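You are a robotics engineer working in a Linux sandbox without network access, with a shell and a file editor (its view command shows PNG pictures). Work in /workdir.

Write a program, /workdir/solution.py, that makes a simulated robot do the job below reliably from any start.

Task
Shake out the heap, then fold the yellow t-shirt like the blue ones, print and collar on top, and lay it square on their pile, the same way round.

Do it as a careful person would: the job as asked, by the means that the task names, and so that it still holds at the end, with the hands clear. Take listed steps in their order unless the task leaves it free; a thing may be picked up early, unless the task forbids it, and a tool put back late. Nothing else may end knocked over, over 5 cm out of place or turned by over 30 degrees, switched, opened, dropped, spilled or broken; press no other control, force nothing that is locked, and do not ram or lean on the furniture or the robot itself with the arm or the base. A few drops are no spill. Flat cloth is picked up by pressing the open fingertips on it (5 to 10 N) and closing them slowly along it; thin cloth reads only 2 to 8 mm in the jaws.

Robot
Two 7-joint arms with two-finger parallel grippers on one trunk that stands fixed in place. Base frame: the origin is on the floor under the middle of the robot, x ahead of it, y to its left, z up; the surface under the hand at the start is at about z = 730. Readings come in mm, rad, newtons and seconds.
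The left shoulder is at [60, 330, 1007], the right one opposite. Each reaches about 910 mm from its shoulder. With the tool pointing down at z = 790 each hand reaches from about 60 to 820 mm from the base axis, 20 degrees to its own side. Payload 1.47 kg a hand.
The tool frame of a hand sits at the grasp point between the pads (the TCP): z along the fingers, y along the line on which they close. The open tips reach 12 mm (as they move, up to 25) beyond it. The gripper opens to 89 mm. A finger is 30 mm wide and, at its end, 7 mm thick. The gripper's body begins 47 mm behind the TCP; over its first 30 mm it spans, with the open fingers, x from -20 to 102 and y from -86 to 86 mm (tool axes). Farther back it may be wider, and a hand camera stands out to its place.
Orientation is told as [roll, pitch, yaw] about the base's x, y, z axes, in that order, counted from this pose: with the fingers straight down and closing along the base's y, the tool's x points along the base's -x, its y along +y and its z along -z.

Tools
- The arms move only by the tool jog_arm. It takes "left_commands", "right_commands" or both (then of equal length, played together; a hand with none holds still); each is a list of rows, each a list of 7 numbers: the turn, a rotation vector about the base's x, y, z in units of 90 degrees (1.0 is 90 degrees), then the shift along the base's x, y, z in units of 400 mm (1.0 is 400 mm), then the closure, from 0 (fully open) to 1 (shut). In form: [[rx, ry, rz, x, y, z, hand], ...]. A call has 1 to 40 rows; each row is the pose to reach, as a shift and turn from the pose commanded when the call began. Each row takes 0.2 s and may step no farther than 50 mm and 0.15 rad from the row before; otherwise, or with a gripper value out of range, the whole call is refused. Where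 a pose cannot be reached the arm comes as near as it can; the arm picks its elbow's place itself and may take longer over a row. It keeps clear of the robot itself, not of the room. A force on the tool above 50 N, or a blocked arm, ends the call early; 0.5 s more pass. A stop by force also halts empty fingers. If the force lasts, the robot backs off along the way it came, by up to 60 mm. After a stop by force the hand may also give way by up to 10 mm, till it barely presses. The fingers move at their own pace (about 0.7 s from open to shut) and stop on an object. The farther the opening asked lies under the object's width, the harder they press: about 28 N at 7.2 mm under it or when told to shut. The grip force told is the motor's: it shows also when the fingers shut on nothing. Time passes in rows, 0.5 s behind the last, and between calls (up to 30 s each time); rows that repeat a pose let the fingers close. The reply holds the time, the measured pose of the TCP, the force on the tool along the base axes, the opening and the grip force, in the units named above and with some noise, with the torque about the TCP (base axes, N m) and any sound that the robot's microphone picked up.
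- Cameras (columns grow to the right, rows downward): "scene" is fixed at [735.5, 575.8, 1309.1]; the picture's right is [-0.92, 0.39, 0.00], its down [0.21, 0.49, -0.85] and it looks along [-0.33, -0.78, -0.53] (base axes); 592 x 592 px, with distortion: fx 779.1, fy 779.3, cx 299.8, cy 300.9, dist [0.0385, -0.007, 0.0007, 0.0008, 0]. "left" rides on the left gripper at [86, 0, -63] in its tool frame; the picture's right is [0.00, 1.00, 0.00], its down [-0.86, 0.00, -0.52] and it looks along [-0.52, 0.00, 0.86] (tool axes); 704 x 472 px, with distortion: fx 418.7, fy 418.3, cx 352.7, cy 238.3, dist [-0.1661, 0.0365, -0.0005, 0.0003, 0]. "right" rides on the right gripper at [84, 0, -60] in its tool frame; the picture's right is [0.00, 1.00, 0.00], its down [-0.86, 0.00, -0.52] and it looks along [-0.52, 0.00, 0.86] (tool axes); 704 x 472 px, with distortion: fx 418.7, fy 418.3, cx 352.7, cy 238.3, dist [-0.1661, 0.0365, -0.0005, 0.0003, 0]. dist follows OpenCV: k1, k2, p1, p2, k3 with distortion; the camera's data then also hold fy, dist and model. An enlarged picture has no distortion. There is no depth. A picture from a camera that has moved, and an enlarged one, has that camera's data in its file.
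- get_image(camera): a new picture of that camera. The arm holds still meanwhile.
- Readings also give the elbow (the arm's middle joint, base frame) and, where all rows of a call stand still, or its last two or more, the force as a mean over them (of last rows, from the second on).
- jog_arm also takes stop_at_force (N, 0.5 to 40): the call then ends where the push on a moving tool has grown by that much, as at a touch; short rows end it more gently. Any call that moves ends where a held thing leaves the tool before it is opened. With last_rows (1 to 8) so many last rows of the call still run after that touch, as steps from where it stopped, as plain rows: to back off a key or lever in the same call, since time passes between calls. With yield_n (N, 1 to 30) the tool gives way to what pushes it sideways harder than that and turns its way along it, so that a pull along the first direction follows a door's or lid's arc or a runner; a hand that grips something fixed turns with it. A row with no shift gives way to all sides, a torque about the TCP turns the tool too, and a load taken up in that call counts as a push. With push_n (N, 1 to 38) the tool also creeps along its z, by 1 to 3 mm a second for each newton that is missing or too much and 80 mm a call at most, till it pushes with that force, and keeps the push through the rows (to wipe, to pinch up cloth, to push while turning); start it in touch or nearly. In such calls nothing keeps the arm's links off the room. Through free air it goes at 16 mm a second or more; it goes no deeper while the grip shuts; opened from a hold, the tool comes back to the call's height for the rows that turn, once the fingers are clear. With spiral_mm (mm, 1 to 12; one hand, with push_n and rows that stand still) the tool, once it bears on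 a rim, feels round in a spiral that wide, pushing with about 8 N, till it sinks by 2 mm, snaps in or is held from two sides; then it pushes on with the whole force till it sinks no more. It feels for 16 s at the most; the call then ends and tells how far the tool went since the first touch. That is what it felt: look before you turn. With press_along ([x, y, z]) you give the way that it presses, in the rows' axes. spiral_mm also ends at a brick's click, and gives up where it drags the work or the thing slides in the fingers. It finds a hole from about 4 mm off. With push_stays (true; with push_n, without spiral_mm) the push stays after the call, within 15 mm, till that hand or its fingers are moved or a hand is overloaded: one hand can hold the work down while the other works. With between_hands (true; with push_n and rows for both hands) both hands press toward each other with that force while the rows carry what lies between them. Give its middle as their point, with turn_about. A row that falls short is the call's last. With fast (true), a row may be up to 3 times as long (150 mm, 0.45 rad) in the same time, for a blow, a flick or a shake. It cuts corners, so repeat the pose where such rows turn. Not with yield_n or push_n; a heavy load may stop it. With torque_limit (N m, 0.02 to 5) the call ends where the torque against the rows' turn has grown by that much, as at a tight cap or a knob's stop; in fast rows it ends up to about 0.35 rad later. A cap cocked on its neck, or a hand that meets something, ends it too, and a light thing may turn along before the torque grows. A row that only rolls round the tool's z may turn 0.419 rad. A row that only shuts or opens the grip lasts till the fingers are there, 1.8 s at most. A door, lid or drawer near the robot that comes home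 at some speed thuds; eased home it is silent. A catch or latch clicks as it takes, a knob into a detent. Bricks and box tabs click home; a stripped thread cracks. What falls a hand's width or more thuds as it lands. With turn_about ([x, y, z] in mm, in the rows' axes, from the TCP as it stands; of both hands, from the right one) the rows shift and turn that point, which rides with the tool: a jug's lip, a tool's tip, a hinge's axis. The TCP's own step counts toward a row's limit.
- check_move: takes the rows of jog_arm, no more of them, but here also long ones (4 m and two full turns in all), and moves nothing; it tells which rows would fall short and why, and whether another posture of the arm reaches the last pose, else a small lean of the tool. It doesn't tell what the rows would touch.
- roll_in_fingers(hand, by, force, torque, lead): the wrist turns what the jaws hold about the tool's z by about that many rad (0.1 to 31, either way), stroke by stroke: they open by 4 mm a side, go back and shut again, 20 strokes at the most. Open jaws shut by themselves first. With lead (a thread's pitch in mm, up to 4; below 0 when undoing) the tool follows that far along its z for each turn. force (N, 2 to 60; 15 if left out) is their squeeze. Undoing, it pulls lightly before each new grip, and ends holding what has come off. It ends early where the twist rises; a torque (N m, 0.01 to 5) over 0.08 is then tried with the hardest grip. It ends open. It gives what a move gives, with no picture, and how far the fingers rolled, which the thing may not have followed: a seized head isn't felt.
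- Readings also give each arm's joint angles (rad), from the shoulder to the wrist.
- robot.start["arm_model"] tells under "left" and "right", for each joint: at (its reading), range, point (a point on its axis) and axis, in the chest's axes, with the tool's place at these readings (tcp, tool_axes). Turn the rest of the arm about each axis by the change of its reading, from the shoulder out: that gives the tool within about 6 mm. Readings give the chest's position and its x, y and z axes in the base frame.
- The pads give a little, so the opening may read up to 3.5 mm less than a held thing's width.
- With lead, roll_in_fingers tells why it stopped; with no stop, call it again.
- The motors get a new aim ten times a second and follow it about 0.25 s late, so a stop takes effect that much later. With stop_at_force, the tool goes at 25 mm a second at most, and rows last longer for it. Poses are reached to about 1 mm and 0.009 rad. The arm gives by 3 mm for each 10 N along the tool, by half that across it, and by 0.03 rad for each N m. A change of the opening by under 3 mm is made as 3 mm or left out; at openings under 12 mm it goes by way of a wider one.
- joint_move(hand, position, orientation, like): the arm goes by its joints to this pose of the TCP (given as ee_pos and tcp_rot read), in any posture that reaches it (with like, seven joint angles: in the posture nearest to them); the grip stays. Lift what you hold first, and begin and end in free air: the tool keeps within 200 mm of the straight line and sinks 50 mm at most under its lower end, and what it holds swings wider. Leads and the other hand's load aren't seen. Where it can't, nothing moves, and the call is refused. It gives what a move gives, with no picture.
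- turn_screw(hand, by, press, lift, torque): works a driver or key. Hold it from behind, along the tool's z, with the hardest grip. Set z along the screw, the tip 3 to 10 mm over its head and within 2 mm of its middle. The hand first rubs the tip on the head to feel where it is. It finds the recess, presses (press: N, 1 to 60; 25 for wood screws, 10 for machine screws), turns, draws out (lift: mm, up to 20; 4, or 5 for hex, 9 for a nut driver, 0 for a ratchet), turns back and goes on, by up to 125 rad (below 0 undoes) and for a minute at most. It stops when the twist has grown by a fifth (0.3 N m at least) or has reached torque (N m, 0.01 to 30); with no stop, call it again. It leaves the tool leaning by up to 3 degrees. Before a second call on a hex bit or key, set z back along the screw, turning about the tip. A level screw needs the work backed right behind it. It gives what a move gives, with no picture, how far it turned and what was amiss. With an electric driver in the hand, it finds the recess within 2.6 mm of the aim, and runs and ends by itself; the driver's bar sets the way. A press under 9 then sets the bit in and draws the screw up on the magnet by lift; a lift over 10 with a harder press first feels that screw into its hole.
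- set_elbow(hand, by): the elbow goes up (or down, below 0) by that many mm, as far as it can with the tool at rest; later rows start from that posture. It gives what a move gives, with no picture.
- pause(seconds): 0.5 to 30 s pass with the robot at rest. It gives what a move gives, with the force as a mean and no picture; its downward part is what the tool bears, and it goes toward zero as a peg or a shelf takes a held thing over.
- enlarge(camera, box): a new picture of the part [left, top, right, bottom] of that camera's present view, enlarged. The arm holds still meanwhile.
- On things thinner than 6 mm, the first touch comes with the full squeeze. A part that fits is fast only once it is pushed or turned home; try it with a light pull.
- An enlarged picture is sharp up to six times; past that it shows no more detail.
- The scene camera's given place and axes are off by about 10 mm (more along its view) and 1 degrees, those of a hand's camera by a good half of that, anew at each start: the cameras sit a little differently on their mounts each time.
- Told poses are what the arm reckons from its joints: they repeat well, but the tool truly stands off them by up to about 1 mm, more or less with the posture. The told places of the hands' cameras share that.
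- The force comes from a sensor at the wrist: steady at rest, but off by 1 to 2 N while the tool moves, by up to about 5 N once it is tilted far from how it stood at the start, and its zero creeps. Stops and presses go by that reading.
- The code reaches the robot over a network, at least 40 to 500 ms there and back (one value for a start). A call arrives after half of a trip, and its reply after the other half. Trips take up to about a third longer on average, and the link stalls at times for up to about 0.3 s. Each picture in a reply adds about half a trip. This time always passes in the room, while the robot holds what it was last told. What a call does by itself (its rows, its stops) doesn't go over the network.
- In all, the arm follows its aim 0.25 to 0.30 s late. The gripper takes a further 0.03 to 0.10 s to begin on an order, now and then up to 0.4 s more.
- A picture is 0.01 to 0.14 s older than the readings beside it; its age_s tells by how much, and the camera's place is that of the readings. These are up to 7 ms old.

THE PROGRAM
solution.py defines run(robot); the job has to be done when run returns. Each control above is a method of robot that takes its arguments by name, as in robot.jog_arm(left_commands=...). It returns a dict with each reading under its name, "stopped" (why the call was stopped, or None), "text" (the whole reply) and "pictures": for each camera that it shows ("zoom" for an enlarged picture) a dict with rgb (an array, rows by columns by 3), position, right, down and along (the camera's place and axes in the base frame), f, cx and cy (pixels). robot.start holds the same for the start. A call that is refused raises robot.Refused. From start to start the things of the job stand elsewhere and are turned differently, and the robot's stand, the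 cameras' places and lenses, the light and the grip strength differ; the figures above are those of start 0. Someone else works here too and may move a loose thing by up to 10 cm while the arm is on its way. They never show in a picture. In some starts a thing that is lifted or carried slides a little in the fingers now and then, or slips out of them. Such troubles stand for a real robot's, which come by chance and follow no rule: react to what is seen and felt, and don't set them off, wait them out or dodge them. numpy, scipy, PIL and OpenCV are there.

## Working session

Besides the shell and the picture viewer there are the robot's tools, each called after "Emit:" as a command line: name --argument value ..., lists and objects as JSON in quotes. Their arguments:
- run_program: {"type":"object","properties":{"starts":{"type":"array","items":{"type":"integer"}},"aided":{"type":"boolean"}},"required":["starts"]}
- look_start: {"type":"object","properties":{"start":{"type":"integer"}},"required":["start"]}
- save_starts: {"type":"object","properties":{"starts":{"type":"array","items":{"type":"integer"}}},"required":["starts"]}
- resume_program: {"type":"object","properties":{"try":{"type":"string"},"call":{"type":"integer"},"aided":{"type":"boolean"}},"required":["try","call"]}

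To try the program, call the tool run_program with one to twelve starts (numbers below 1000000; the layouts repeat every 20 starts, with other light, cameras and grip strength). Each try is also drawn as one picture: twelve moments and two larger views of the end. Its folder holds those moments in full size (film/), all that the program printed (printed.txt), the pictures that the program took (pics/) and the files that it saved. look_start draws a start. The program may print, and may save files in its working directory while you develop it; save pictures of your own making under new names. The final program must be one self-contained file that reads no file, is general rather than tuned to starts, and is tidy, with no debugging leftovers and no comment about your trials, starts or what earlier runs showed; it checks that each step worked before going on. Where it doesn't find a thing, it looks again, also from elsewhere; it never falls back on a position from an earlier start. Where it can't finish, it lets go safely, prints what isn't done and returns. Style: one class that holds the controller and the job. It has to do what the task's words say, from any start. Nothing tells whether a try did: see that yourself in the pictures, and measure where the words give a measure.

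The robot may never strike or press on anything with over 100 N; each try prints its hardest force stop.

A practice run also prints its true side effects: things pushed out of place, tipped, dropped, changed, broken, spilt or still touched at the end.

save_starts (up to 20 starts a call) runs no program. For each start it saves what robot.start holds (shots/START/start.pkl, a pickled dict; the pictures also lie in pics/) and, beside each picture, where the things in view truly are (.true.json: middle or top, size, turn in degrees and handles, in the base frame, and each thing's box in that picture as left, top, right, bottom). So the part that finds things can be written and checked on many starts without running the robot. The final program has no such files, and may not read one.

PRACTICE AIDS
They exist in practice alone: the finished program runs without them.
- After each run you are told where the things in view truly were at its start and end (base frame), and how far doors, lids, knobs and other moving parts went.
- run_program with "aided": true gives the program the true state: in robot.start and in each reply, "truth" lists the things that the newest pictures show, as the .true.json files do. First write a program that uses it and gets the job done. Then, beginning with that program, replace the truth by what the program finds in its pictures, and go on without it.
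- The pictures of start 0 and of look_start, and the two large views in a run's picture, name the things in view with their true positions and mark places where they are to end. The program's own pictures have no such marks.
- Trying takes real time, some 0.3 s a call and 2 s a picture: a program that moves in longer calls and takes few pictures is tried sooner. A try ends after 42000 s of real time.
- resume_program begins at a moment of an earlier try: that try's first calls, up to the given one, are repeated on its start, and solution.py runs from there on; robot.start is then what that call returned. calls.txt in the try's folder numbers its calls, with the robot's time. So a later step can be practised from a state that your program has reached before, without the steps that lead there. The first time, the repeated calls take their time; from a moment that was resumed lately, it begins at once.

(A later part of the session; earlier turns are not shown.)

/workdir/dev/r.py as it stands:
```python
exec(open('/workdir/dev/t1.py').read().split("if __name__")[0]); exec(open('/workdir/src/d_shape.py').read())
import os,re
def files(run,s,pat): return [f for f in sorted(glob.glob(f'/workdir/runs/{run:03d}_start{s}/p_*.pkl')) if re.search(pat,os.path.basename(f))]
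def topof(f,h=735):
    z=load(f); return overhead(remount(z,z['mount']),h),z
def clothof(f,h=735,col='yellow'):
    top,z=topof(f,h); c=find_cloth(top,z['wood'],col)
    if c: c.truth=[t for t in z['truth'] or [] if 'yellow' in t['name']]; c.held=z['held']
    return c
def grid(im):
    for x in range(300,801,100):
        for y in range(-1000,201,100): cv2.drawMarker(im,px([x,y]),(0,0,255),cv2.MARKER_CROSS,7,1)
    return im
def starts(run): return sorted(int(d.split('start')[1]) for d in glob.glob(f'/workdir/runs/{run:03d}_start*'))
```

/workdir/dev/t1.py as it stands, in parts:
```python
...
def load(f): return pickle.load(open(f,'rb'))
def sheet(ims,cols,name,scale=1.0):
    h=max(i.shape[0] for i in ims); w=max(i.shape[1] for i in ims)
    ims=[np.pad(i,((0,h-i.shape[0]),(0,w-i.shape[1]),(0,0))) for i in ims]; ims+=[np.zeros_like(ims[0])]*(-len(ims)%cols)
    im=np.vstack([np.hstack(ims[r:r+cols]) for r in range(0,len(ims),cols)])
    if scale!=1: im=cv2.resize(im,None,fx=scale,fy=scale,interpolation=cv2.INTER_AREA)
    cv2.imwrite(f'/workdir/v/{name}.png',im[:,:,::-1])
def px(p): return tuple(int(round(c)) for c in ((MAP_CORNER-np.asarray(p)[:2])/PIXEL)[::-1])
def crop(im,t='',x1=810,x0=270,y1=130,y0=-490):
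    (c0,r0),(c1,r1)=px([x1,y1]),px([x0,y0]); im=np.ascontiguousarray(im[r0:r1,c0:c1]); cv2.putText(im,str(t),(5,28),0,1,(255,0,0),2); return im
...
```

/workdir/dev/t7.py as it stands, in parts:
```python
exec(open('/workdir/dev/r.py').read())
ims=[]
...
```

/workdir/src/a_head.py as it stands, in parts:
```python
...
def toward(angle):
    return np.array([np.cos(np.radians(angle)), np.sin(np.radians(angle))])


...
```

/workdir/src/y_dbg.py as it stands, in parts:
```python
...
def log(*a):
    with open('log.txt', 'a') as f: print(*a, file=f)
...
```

View /workdir/v/b.png

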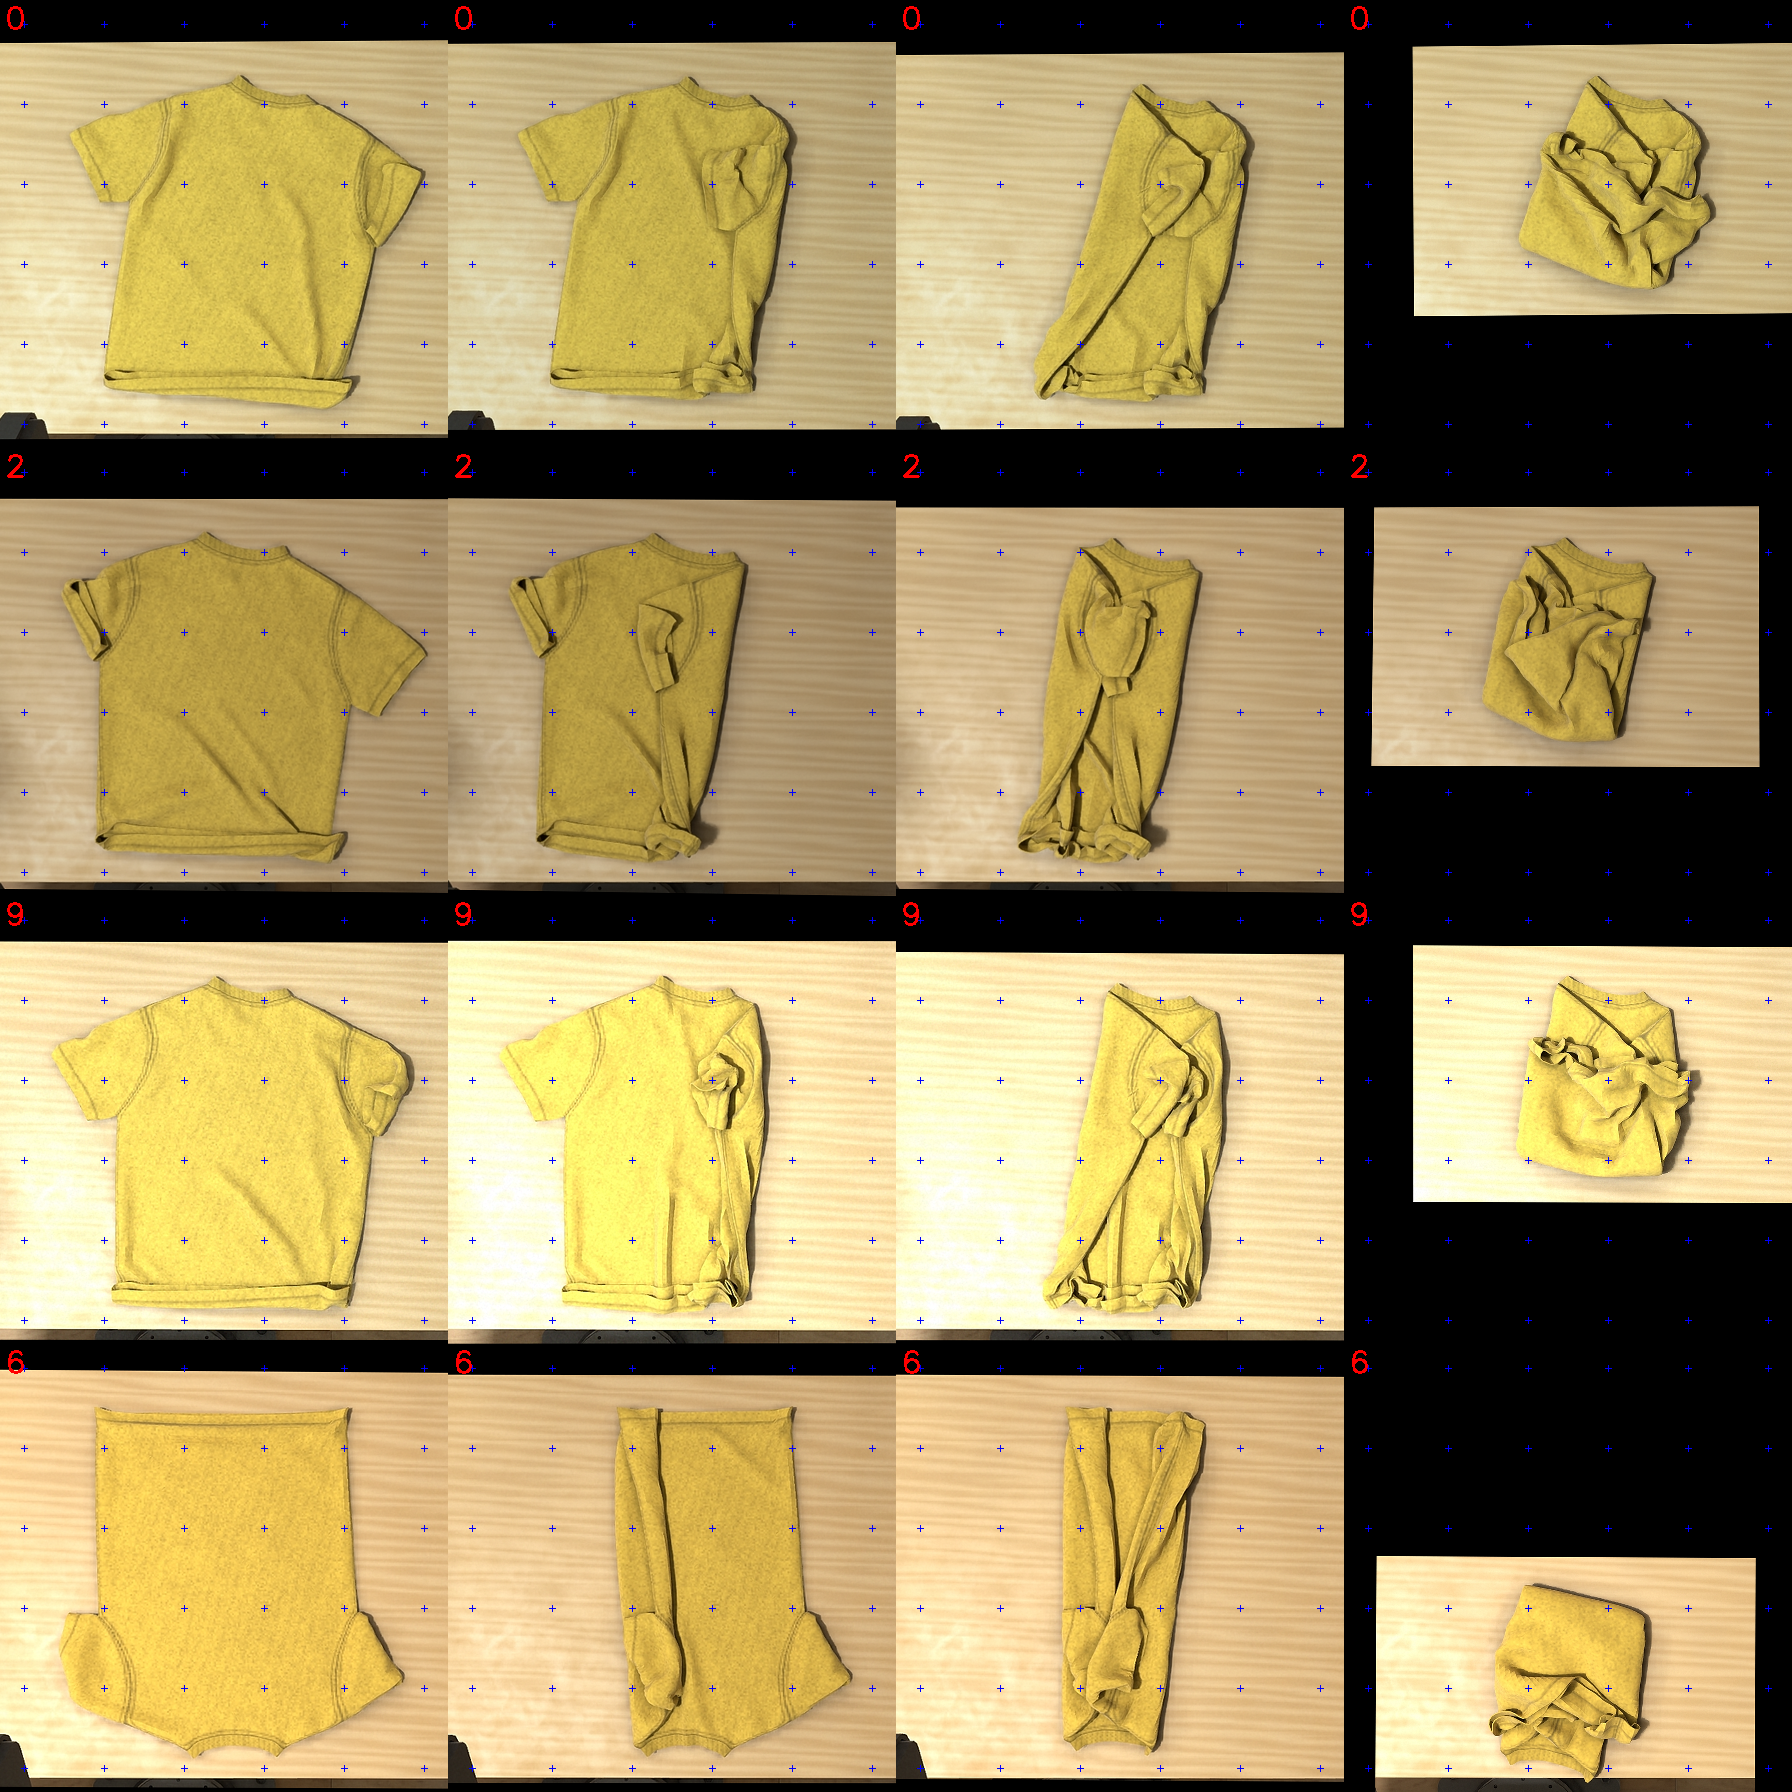

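View /workdir/v/a.png

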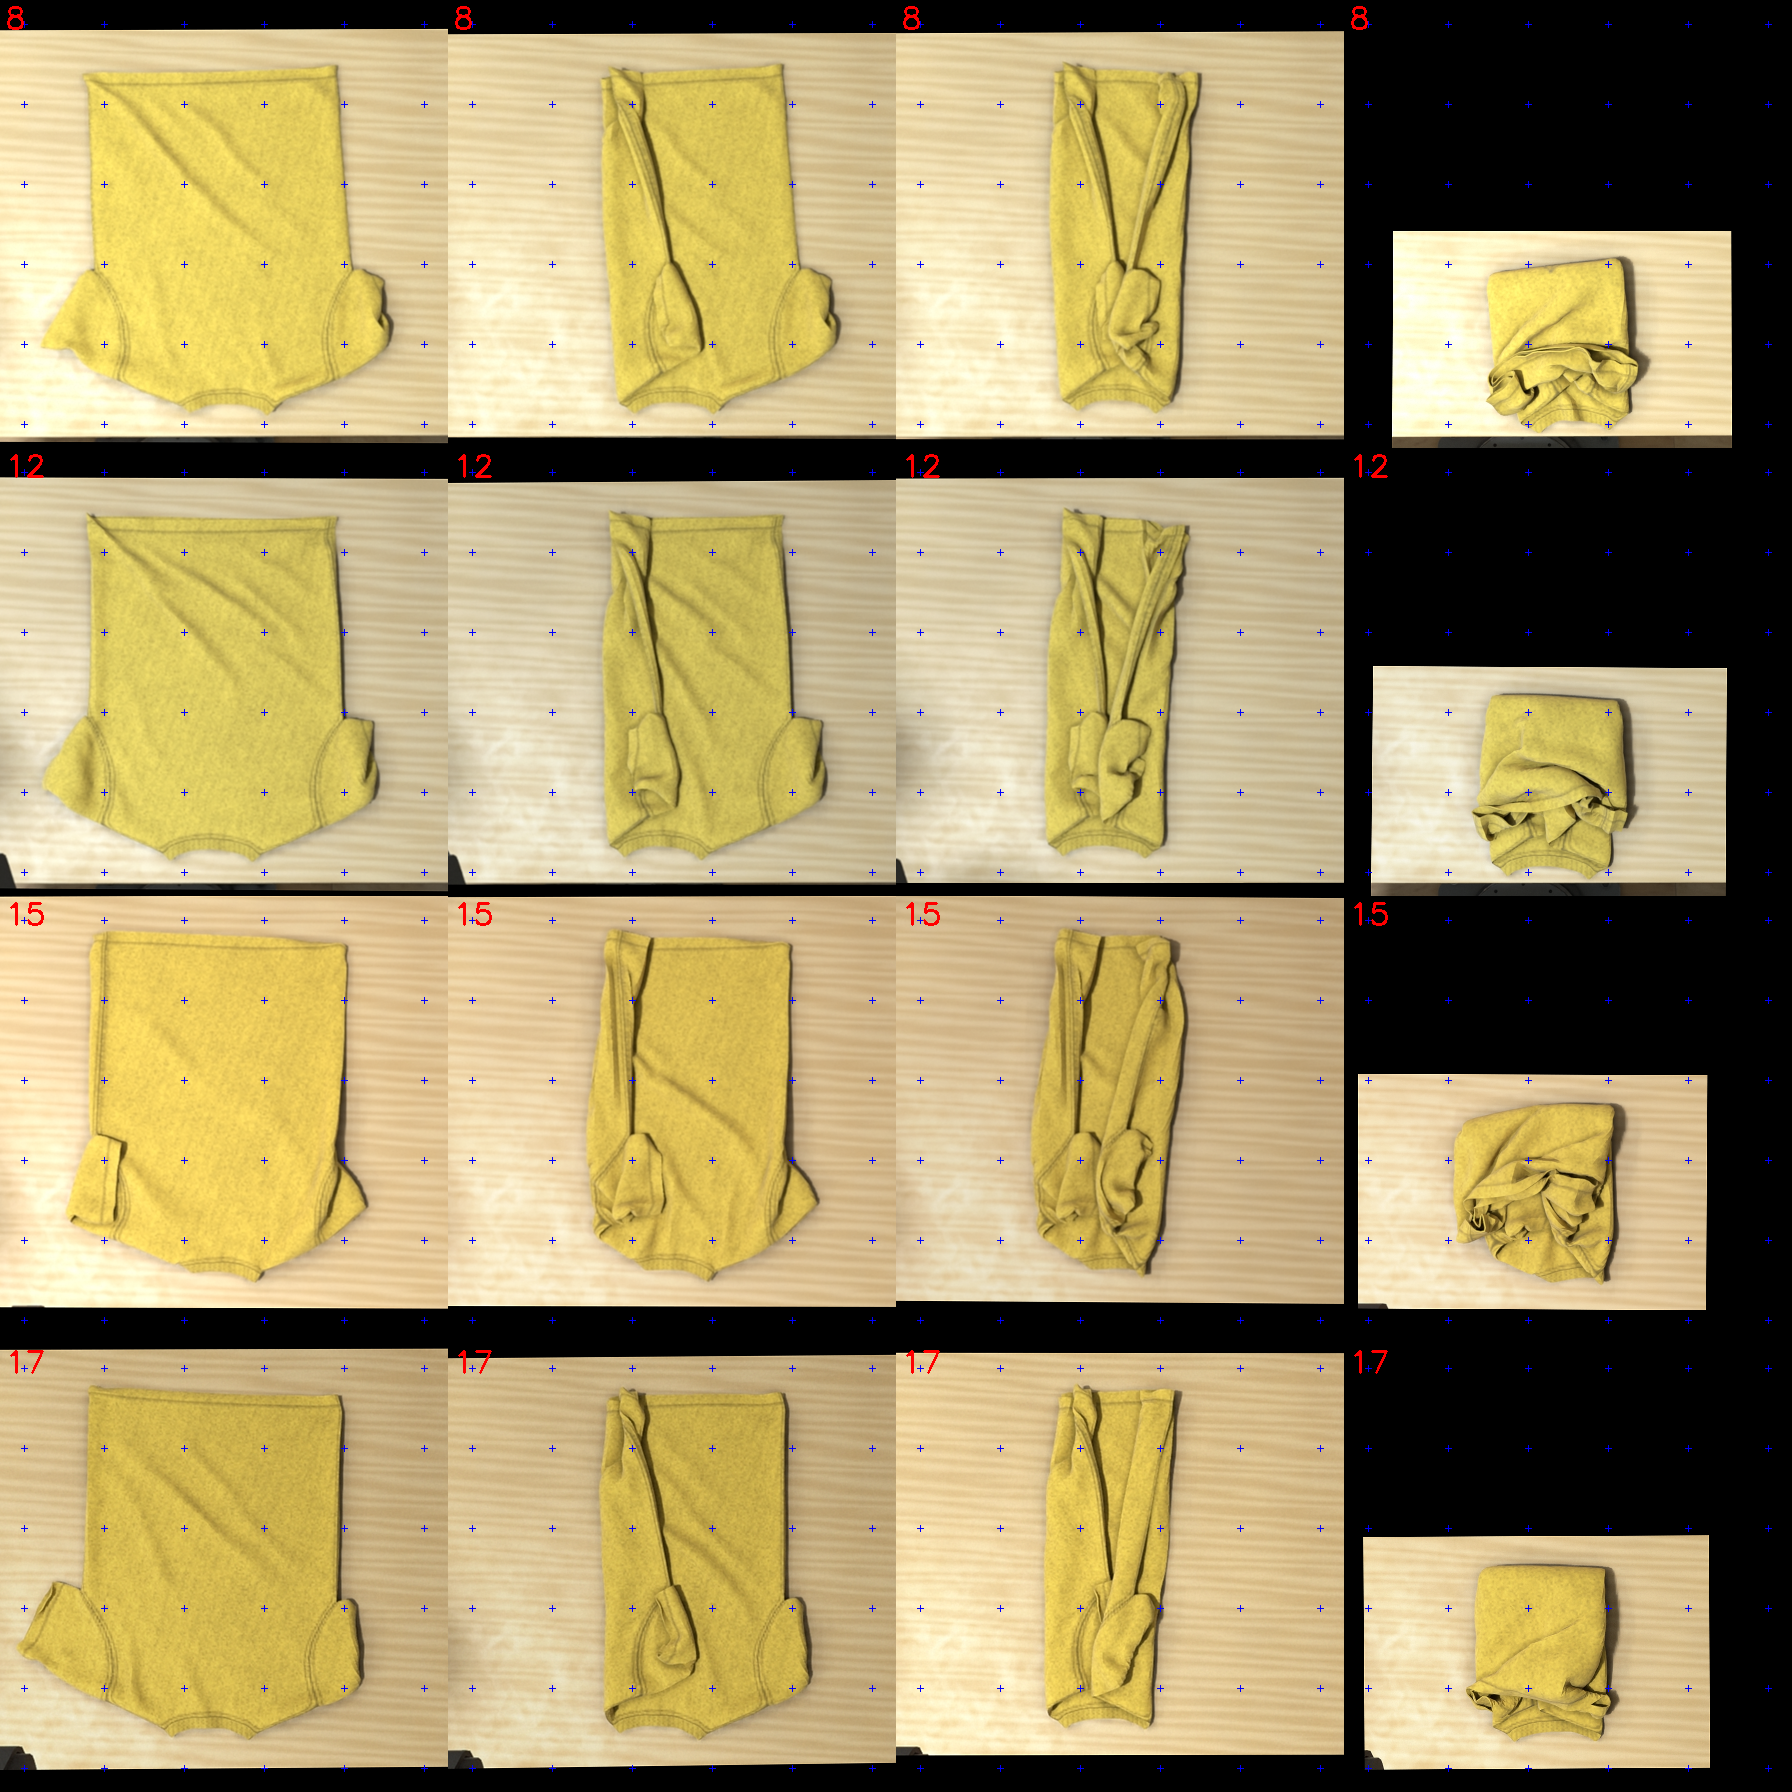

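```bash
cd /workdir; cat > dev/t8.py <<'E'
exec(open('/workdir/dev/r.py').read())
ims=[]
for s in map(int,sys.argv[2:]):
    fs=files(int(sys.argv[1]),s,'zoom_(carry|work)')
    row=[]
    for f in fs:
        im=load(f)['rgb']; k=350/max(im.shape[:2]); im=cv2.resize(im,None,fx=k,fy=k,interpolation=cv2.INTER_AREA)
        cv2.putText(im,str(s),(5,28),0,1,(255,0,0),2); row.append(im)
    ims+=row+[np.zeros_like(row[0])]*(5-len(row))
sheet(ims,5,'a',1)
E
python3 dev/t8.py 7 0 6 12 17; cp v/a.png v/b.png;  python3 dev/t8.py 7 2 9 8 15
```

```text
(no output)
```

View /workdir/v/b.png

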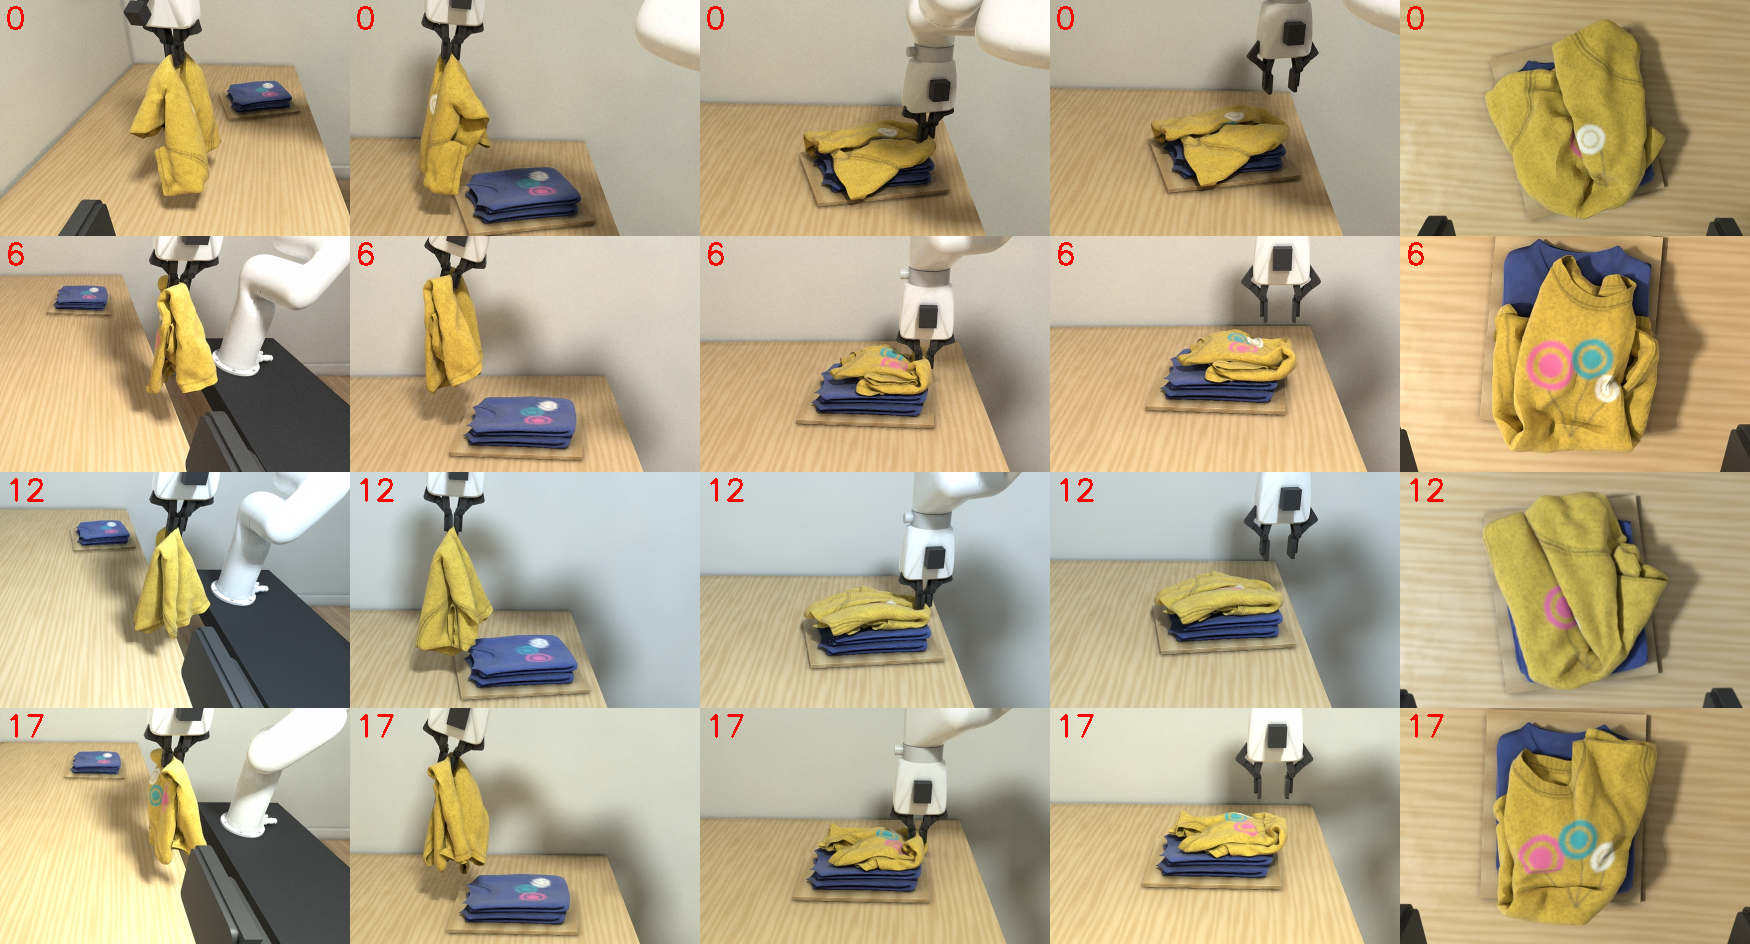

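View /workdir/v/a.png

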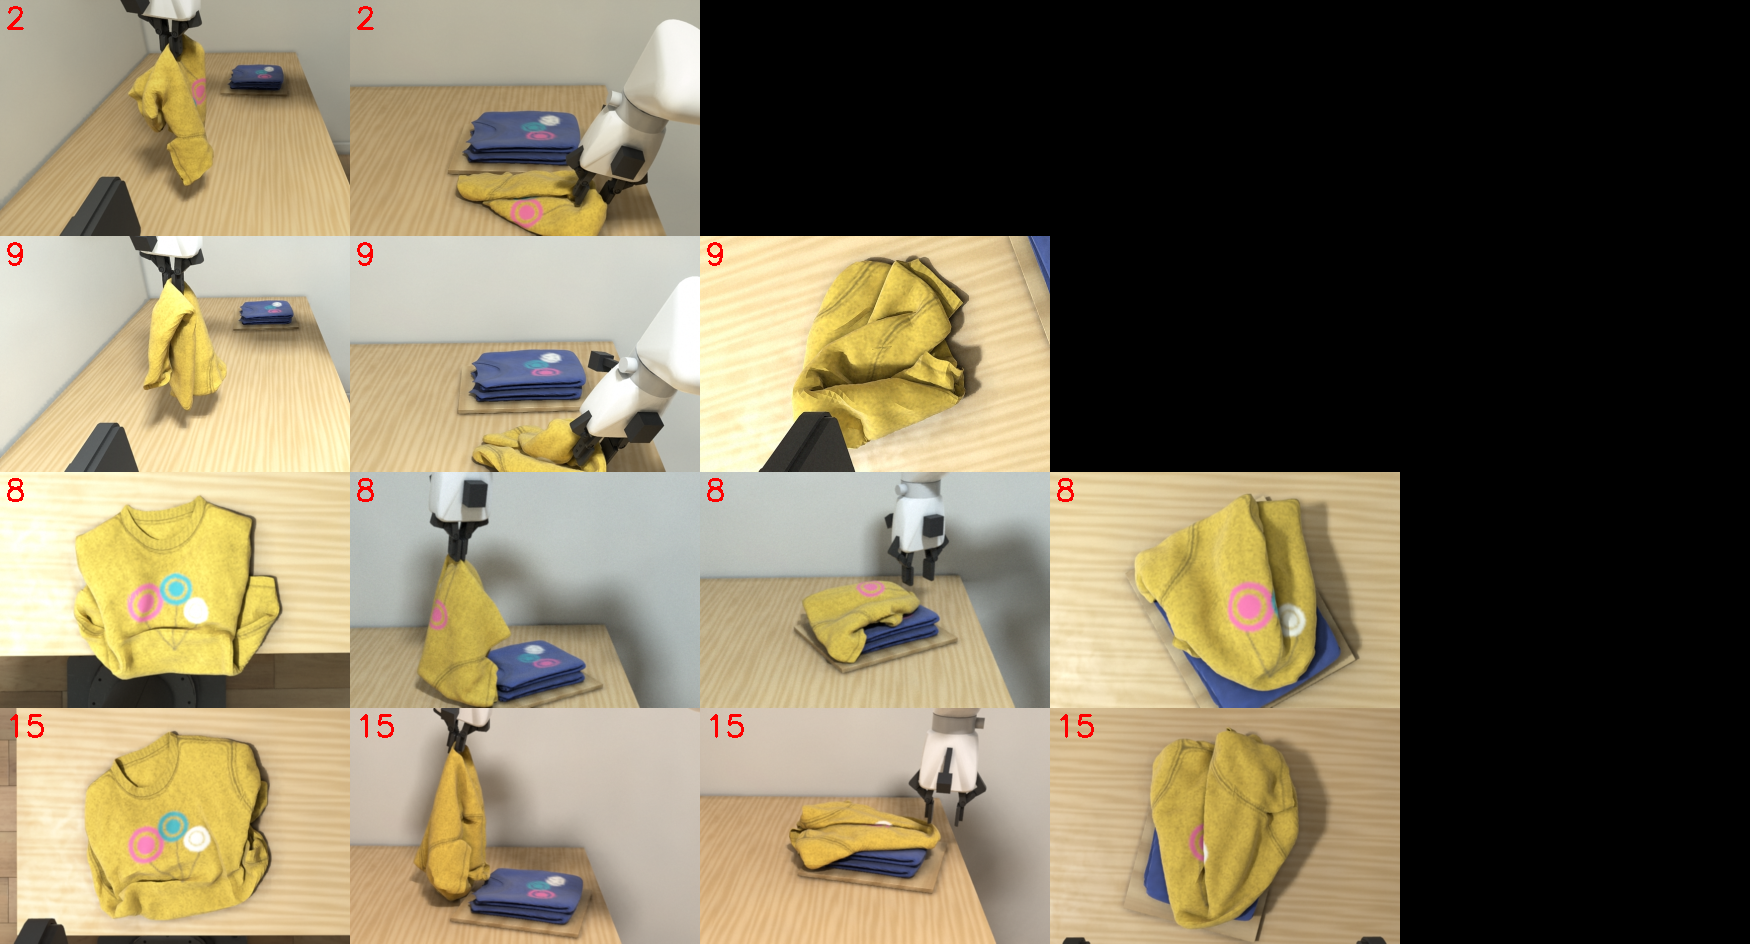

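```bash
cd /workdir; cat > dev/t9.py <<'E'
exec(open('/workdir/dev/r.py').read())
run=int(sys.argv[1]); ims=[]; N=8
for s in map(int,sys.argv[2:]):
    L=open(f'/workdir/runs/{run:03d}_start{s}/log.txt').read().split('\n')
    row=[]
    for f in files(run,s,'zoom_lay_flat')[:N]:
        n=int(os.path.basename(f)[2:5]); top,z=topof(f); im=top.copy()
        i=[k for k,l in enumerate(L) if l.startswith(f'   pic {n} zoom')][0]; note=''
        for l in L[i+1:]:
            if 'zoom' in l: break
            if l.startswith('SPREAD'):
                note+='H' if l.split()[1]=='True' else 'S'
                for a,col in zip(re.findall(r'array\(\[(.*?)\]\)',l),((255,0,0),(0,0,255))):
                    p=np.array([float(x) for x in a.split(',')]); cv2.line(im,px(p[:2]+16*toward(p[3]+90)),px(p[:2]-16*toward(p[3]+90)),col,4)
            if 'left the tool' in l: note+='!'
            if 'put_down' in l and 'P' not in note: note+='P'
            if 'out of reach' in l: note+='R'
            if 'other arm' in l: note+='A'
        t=[t for t in z['truth'] or [] if 'yellow' in t['name']]
        if t:
            for k,c in enumerate(t[0]['own_corners']): cv2.circle(im,px(c),7,(0,160,0) if k<2 else (255,0,255),2)
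        row.append(crop(im,f'{s} {note}',830,270,130,-500))
    ims+=row+[np.zeros_like(row[0])]*(N-len(row))
sheet(ims,N,'a',0.49)
E
python3 dev/t9.py 7 0 1 2 3 4 5; cp v/a.png v/b.png;  python3 dev/t9.py 7 6 8 9 12 15 17
```

```text
(no output)
```

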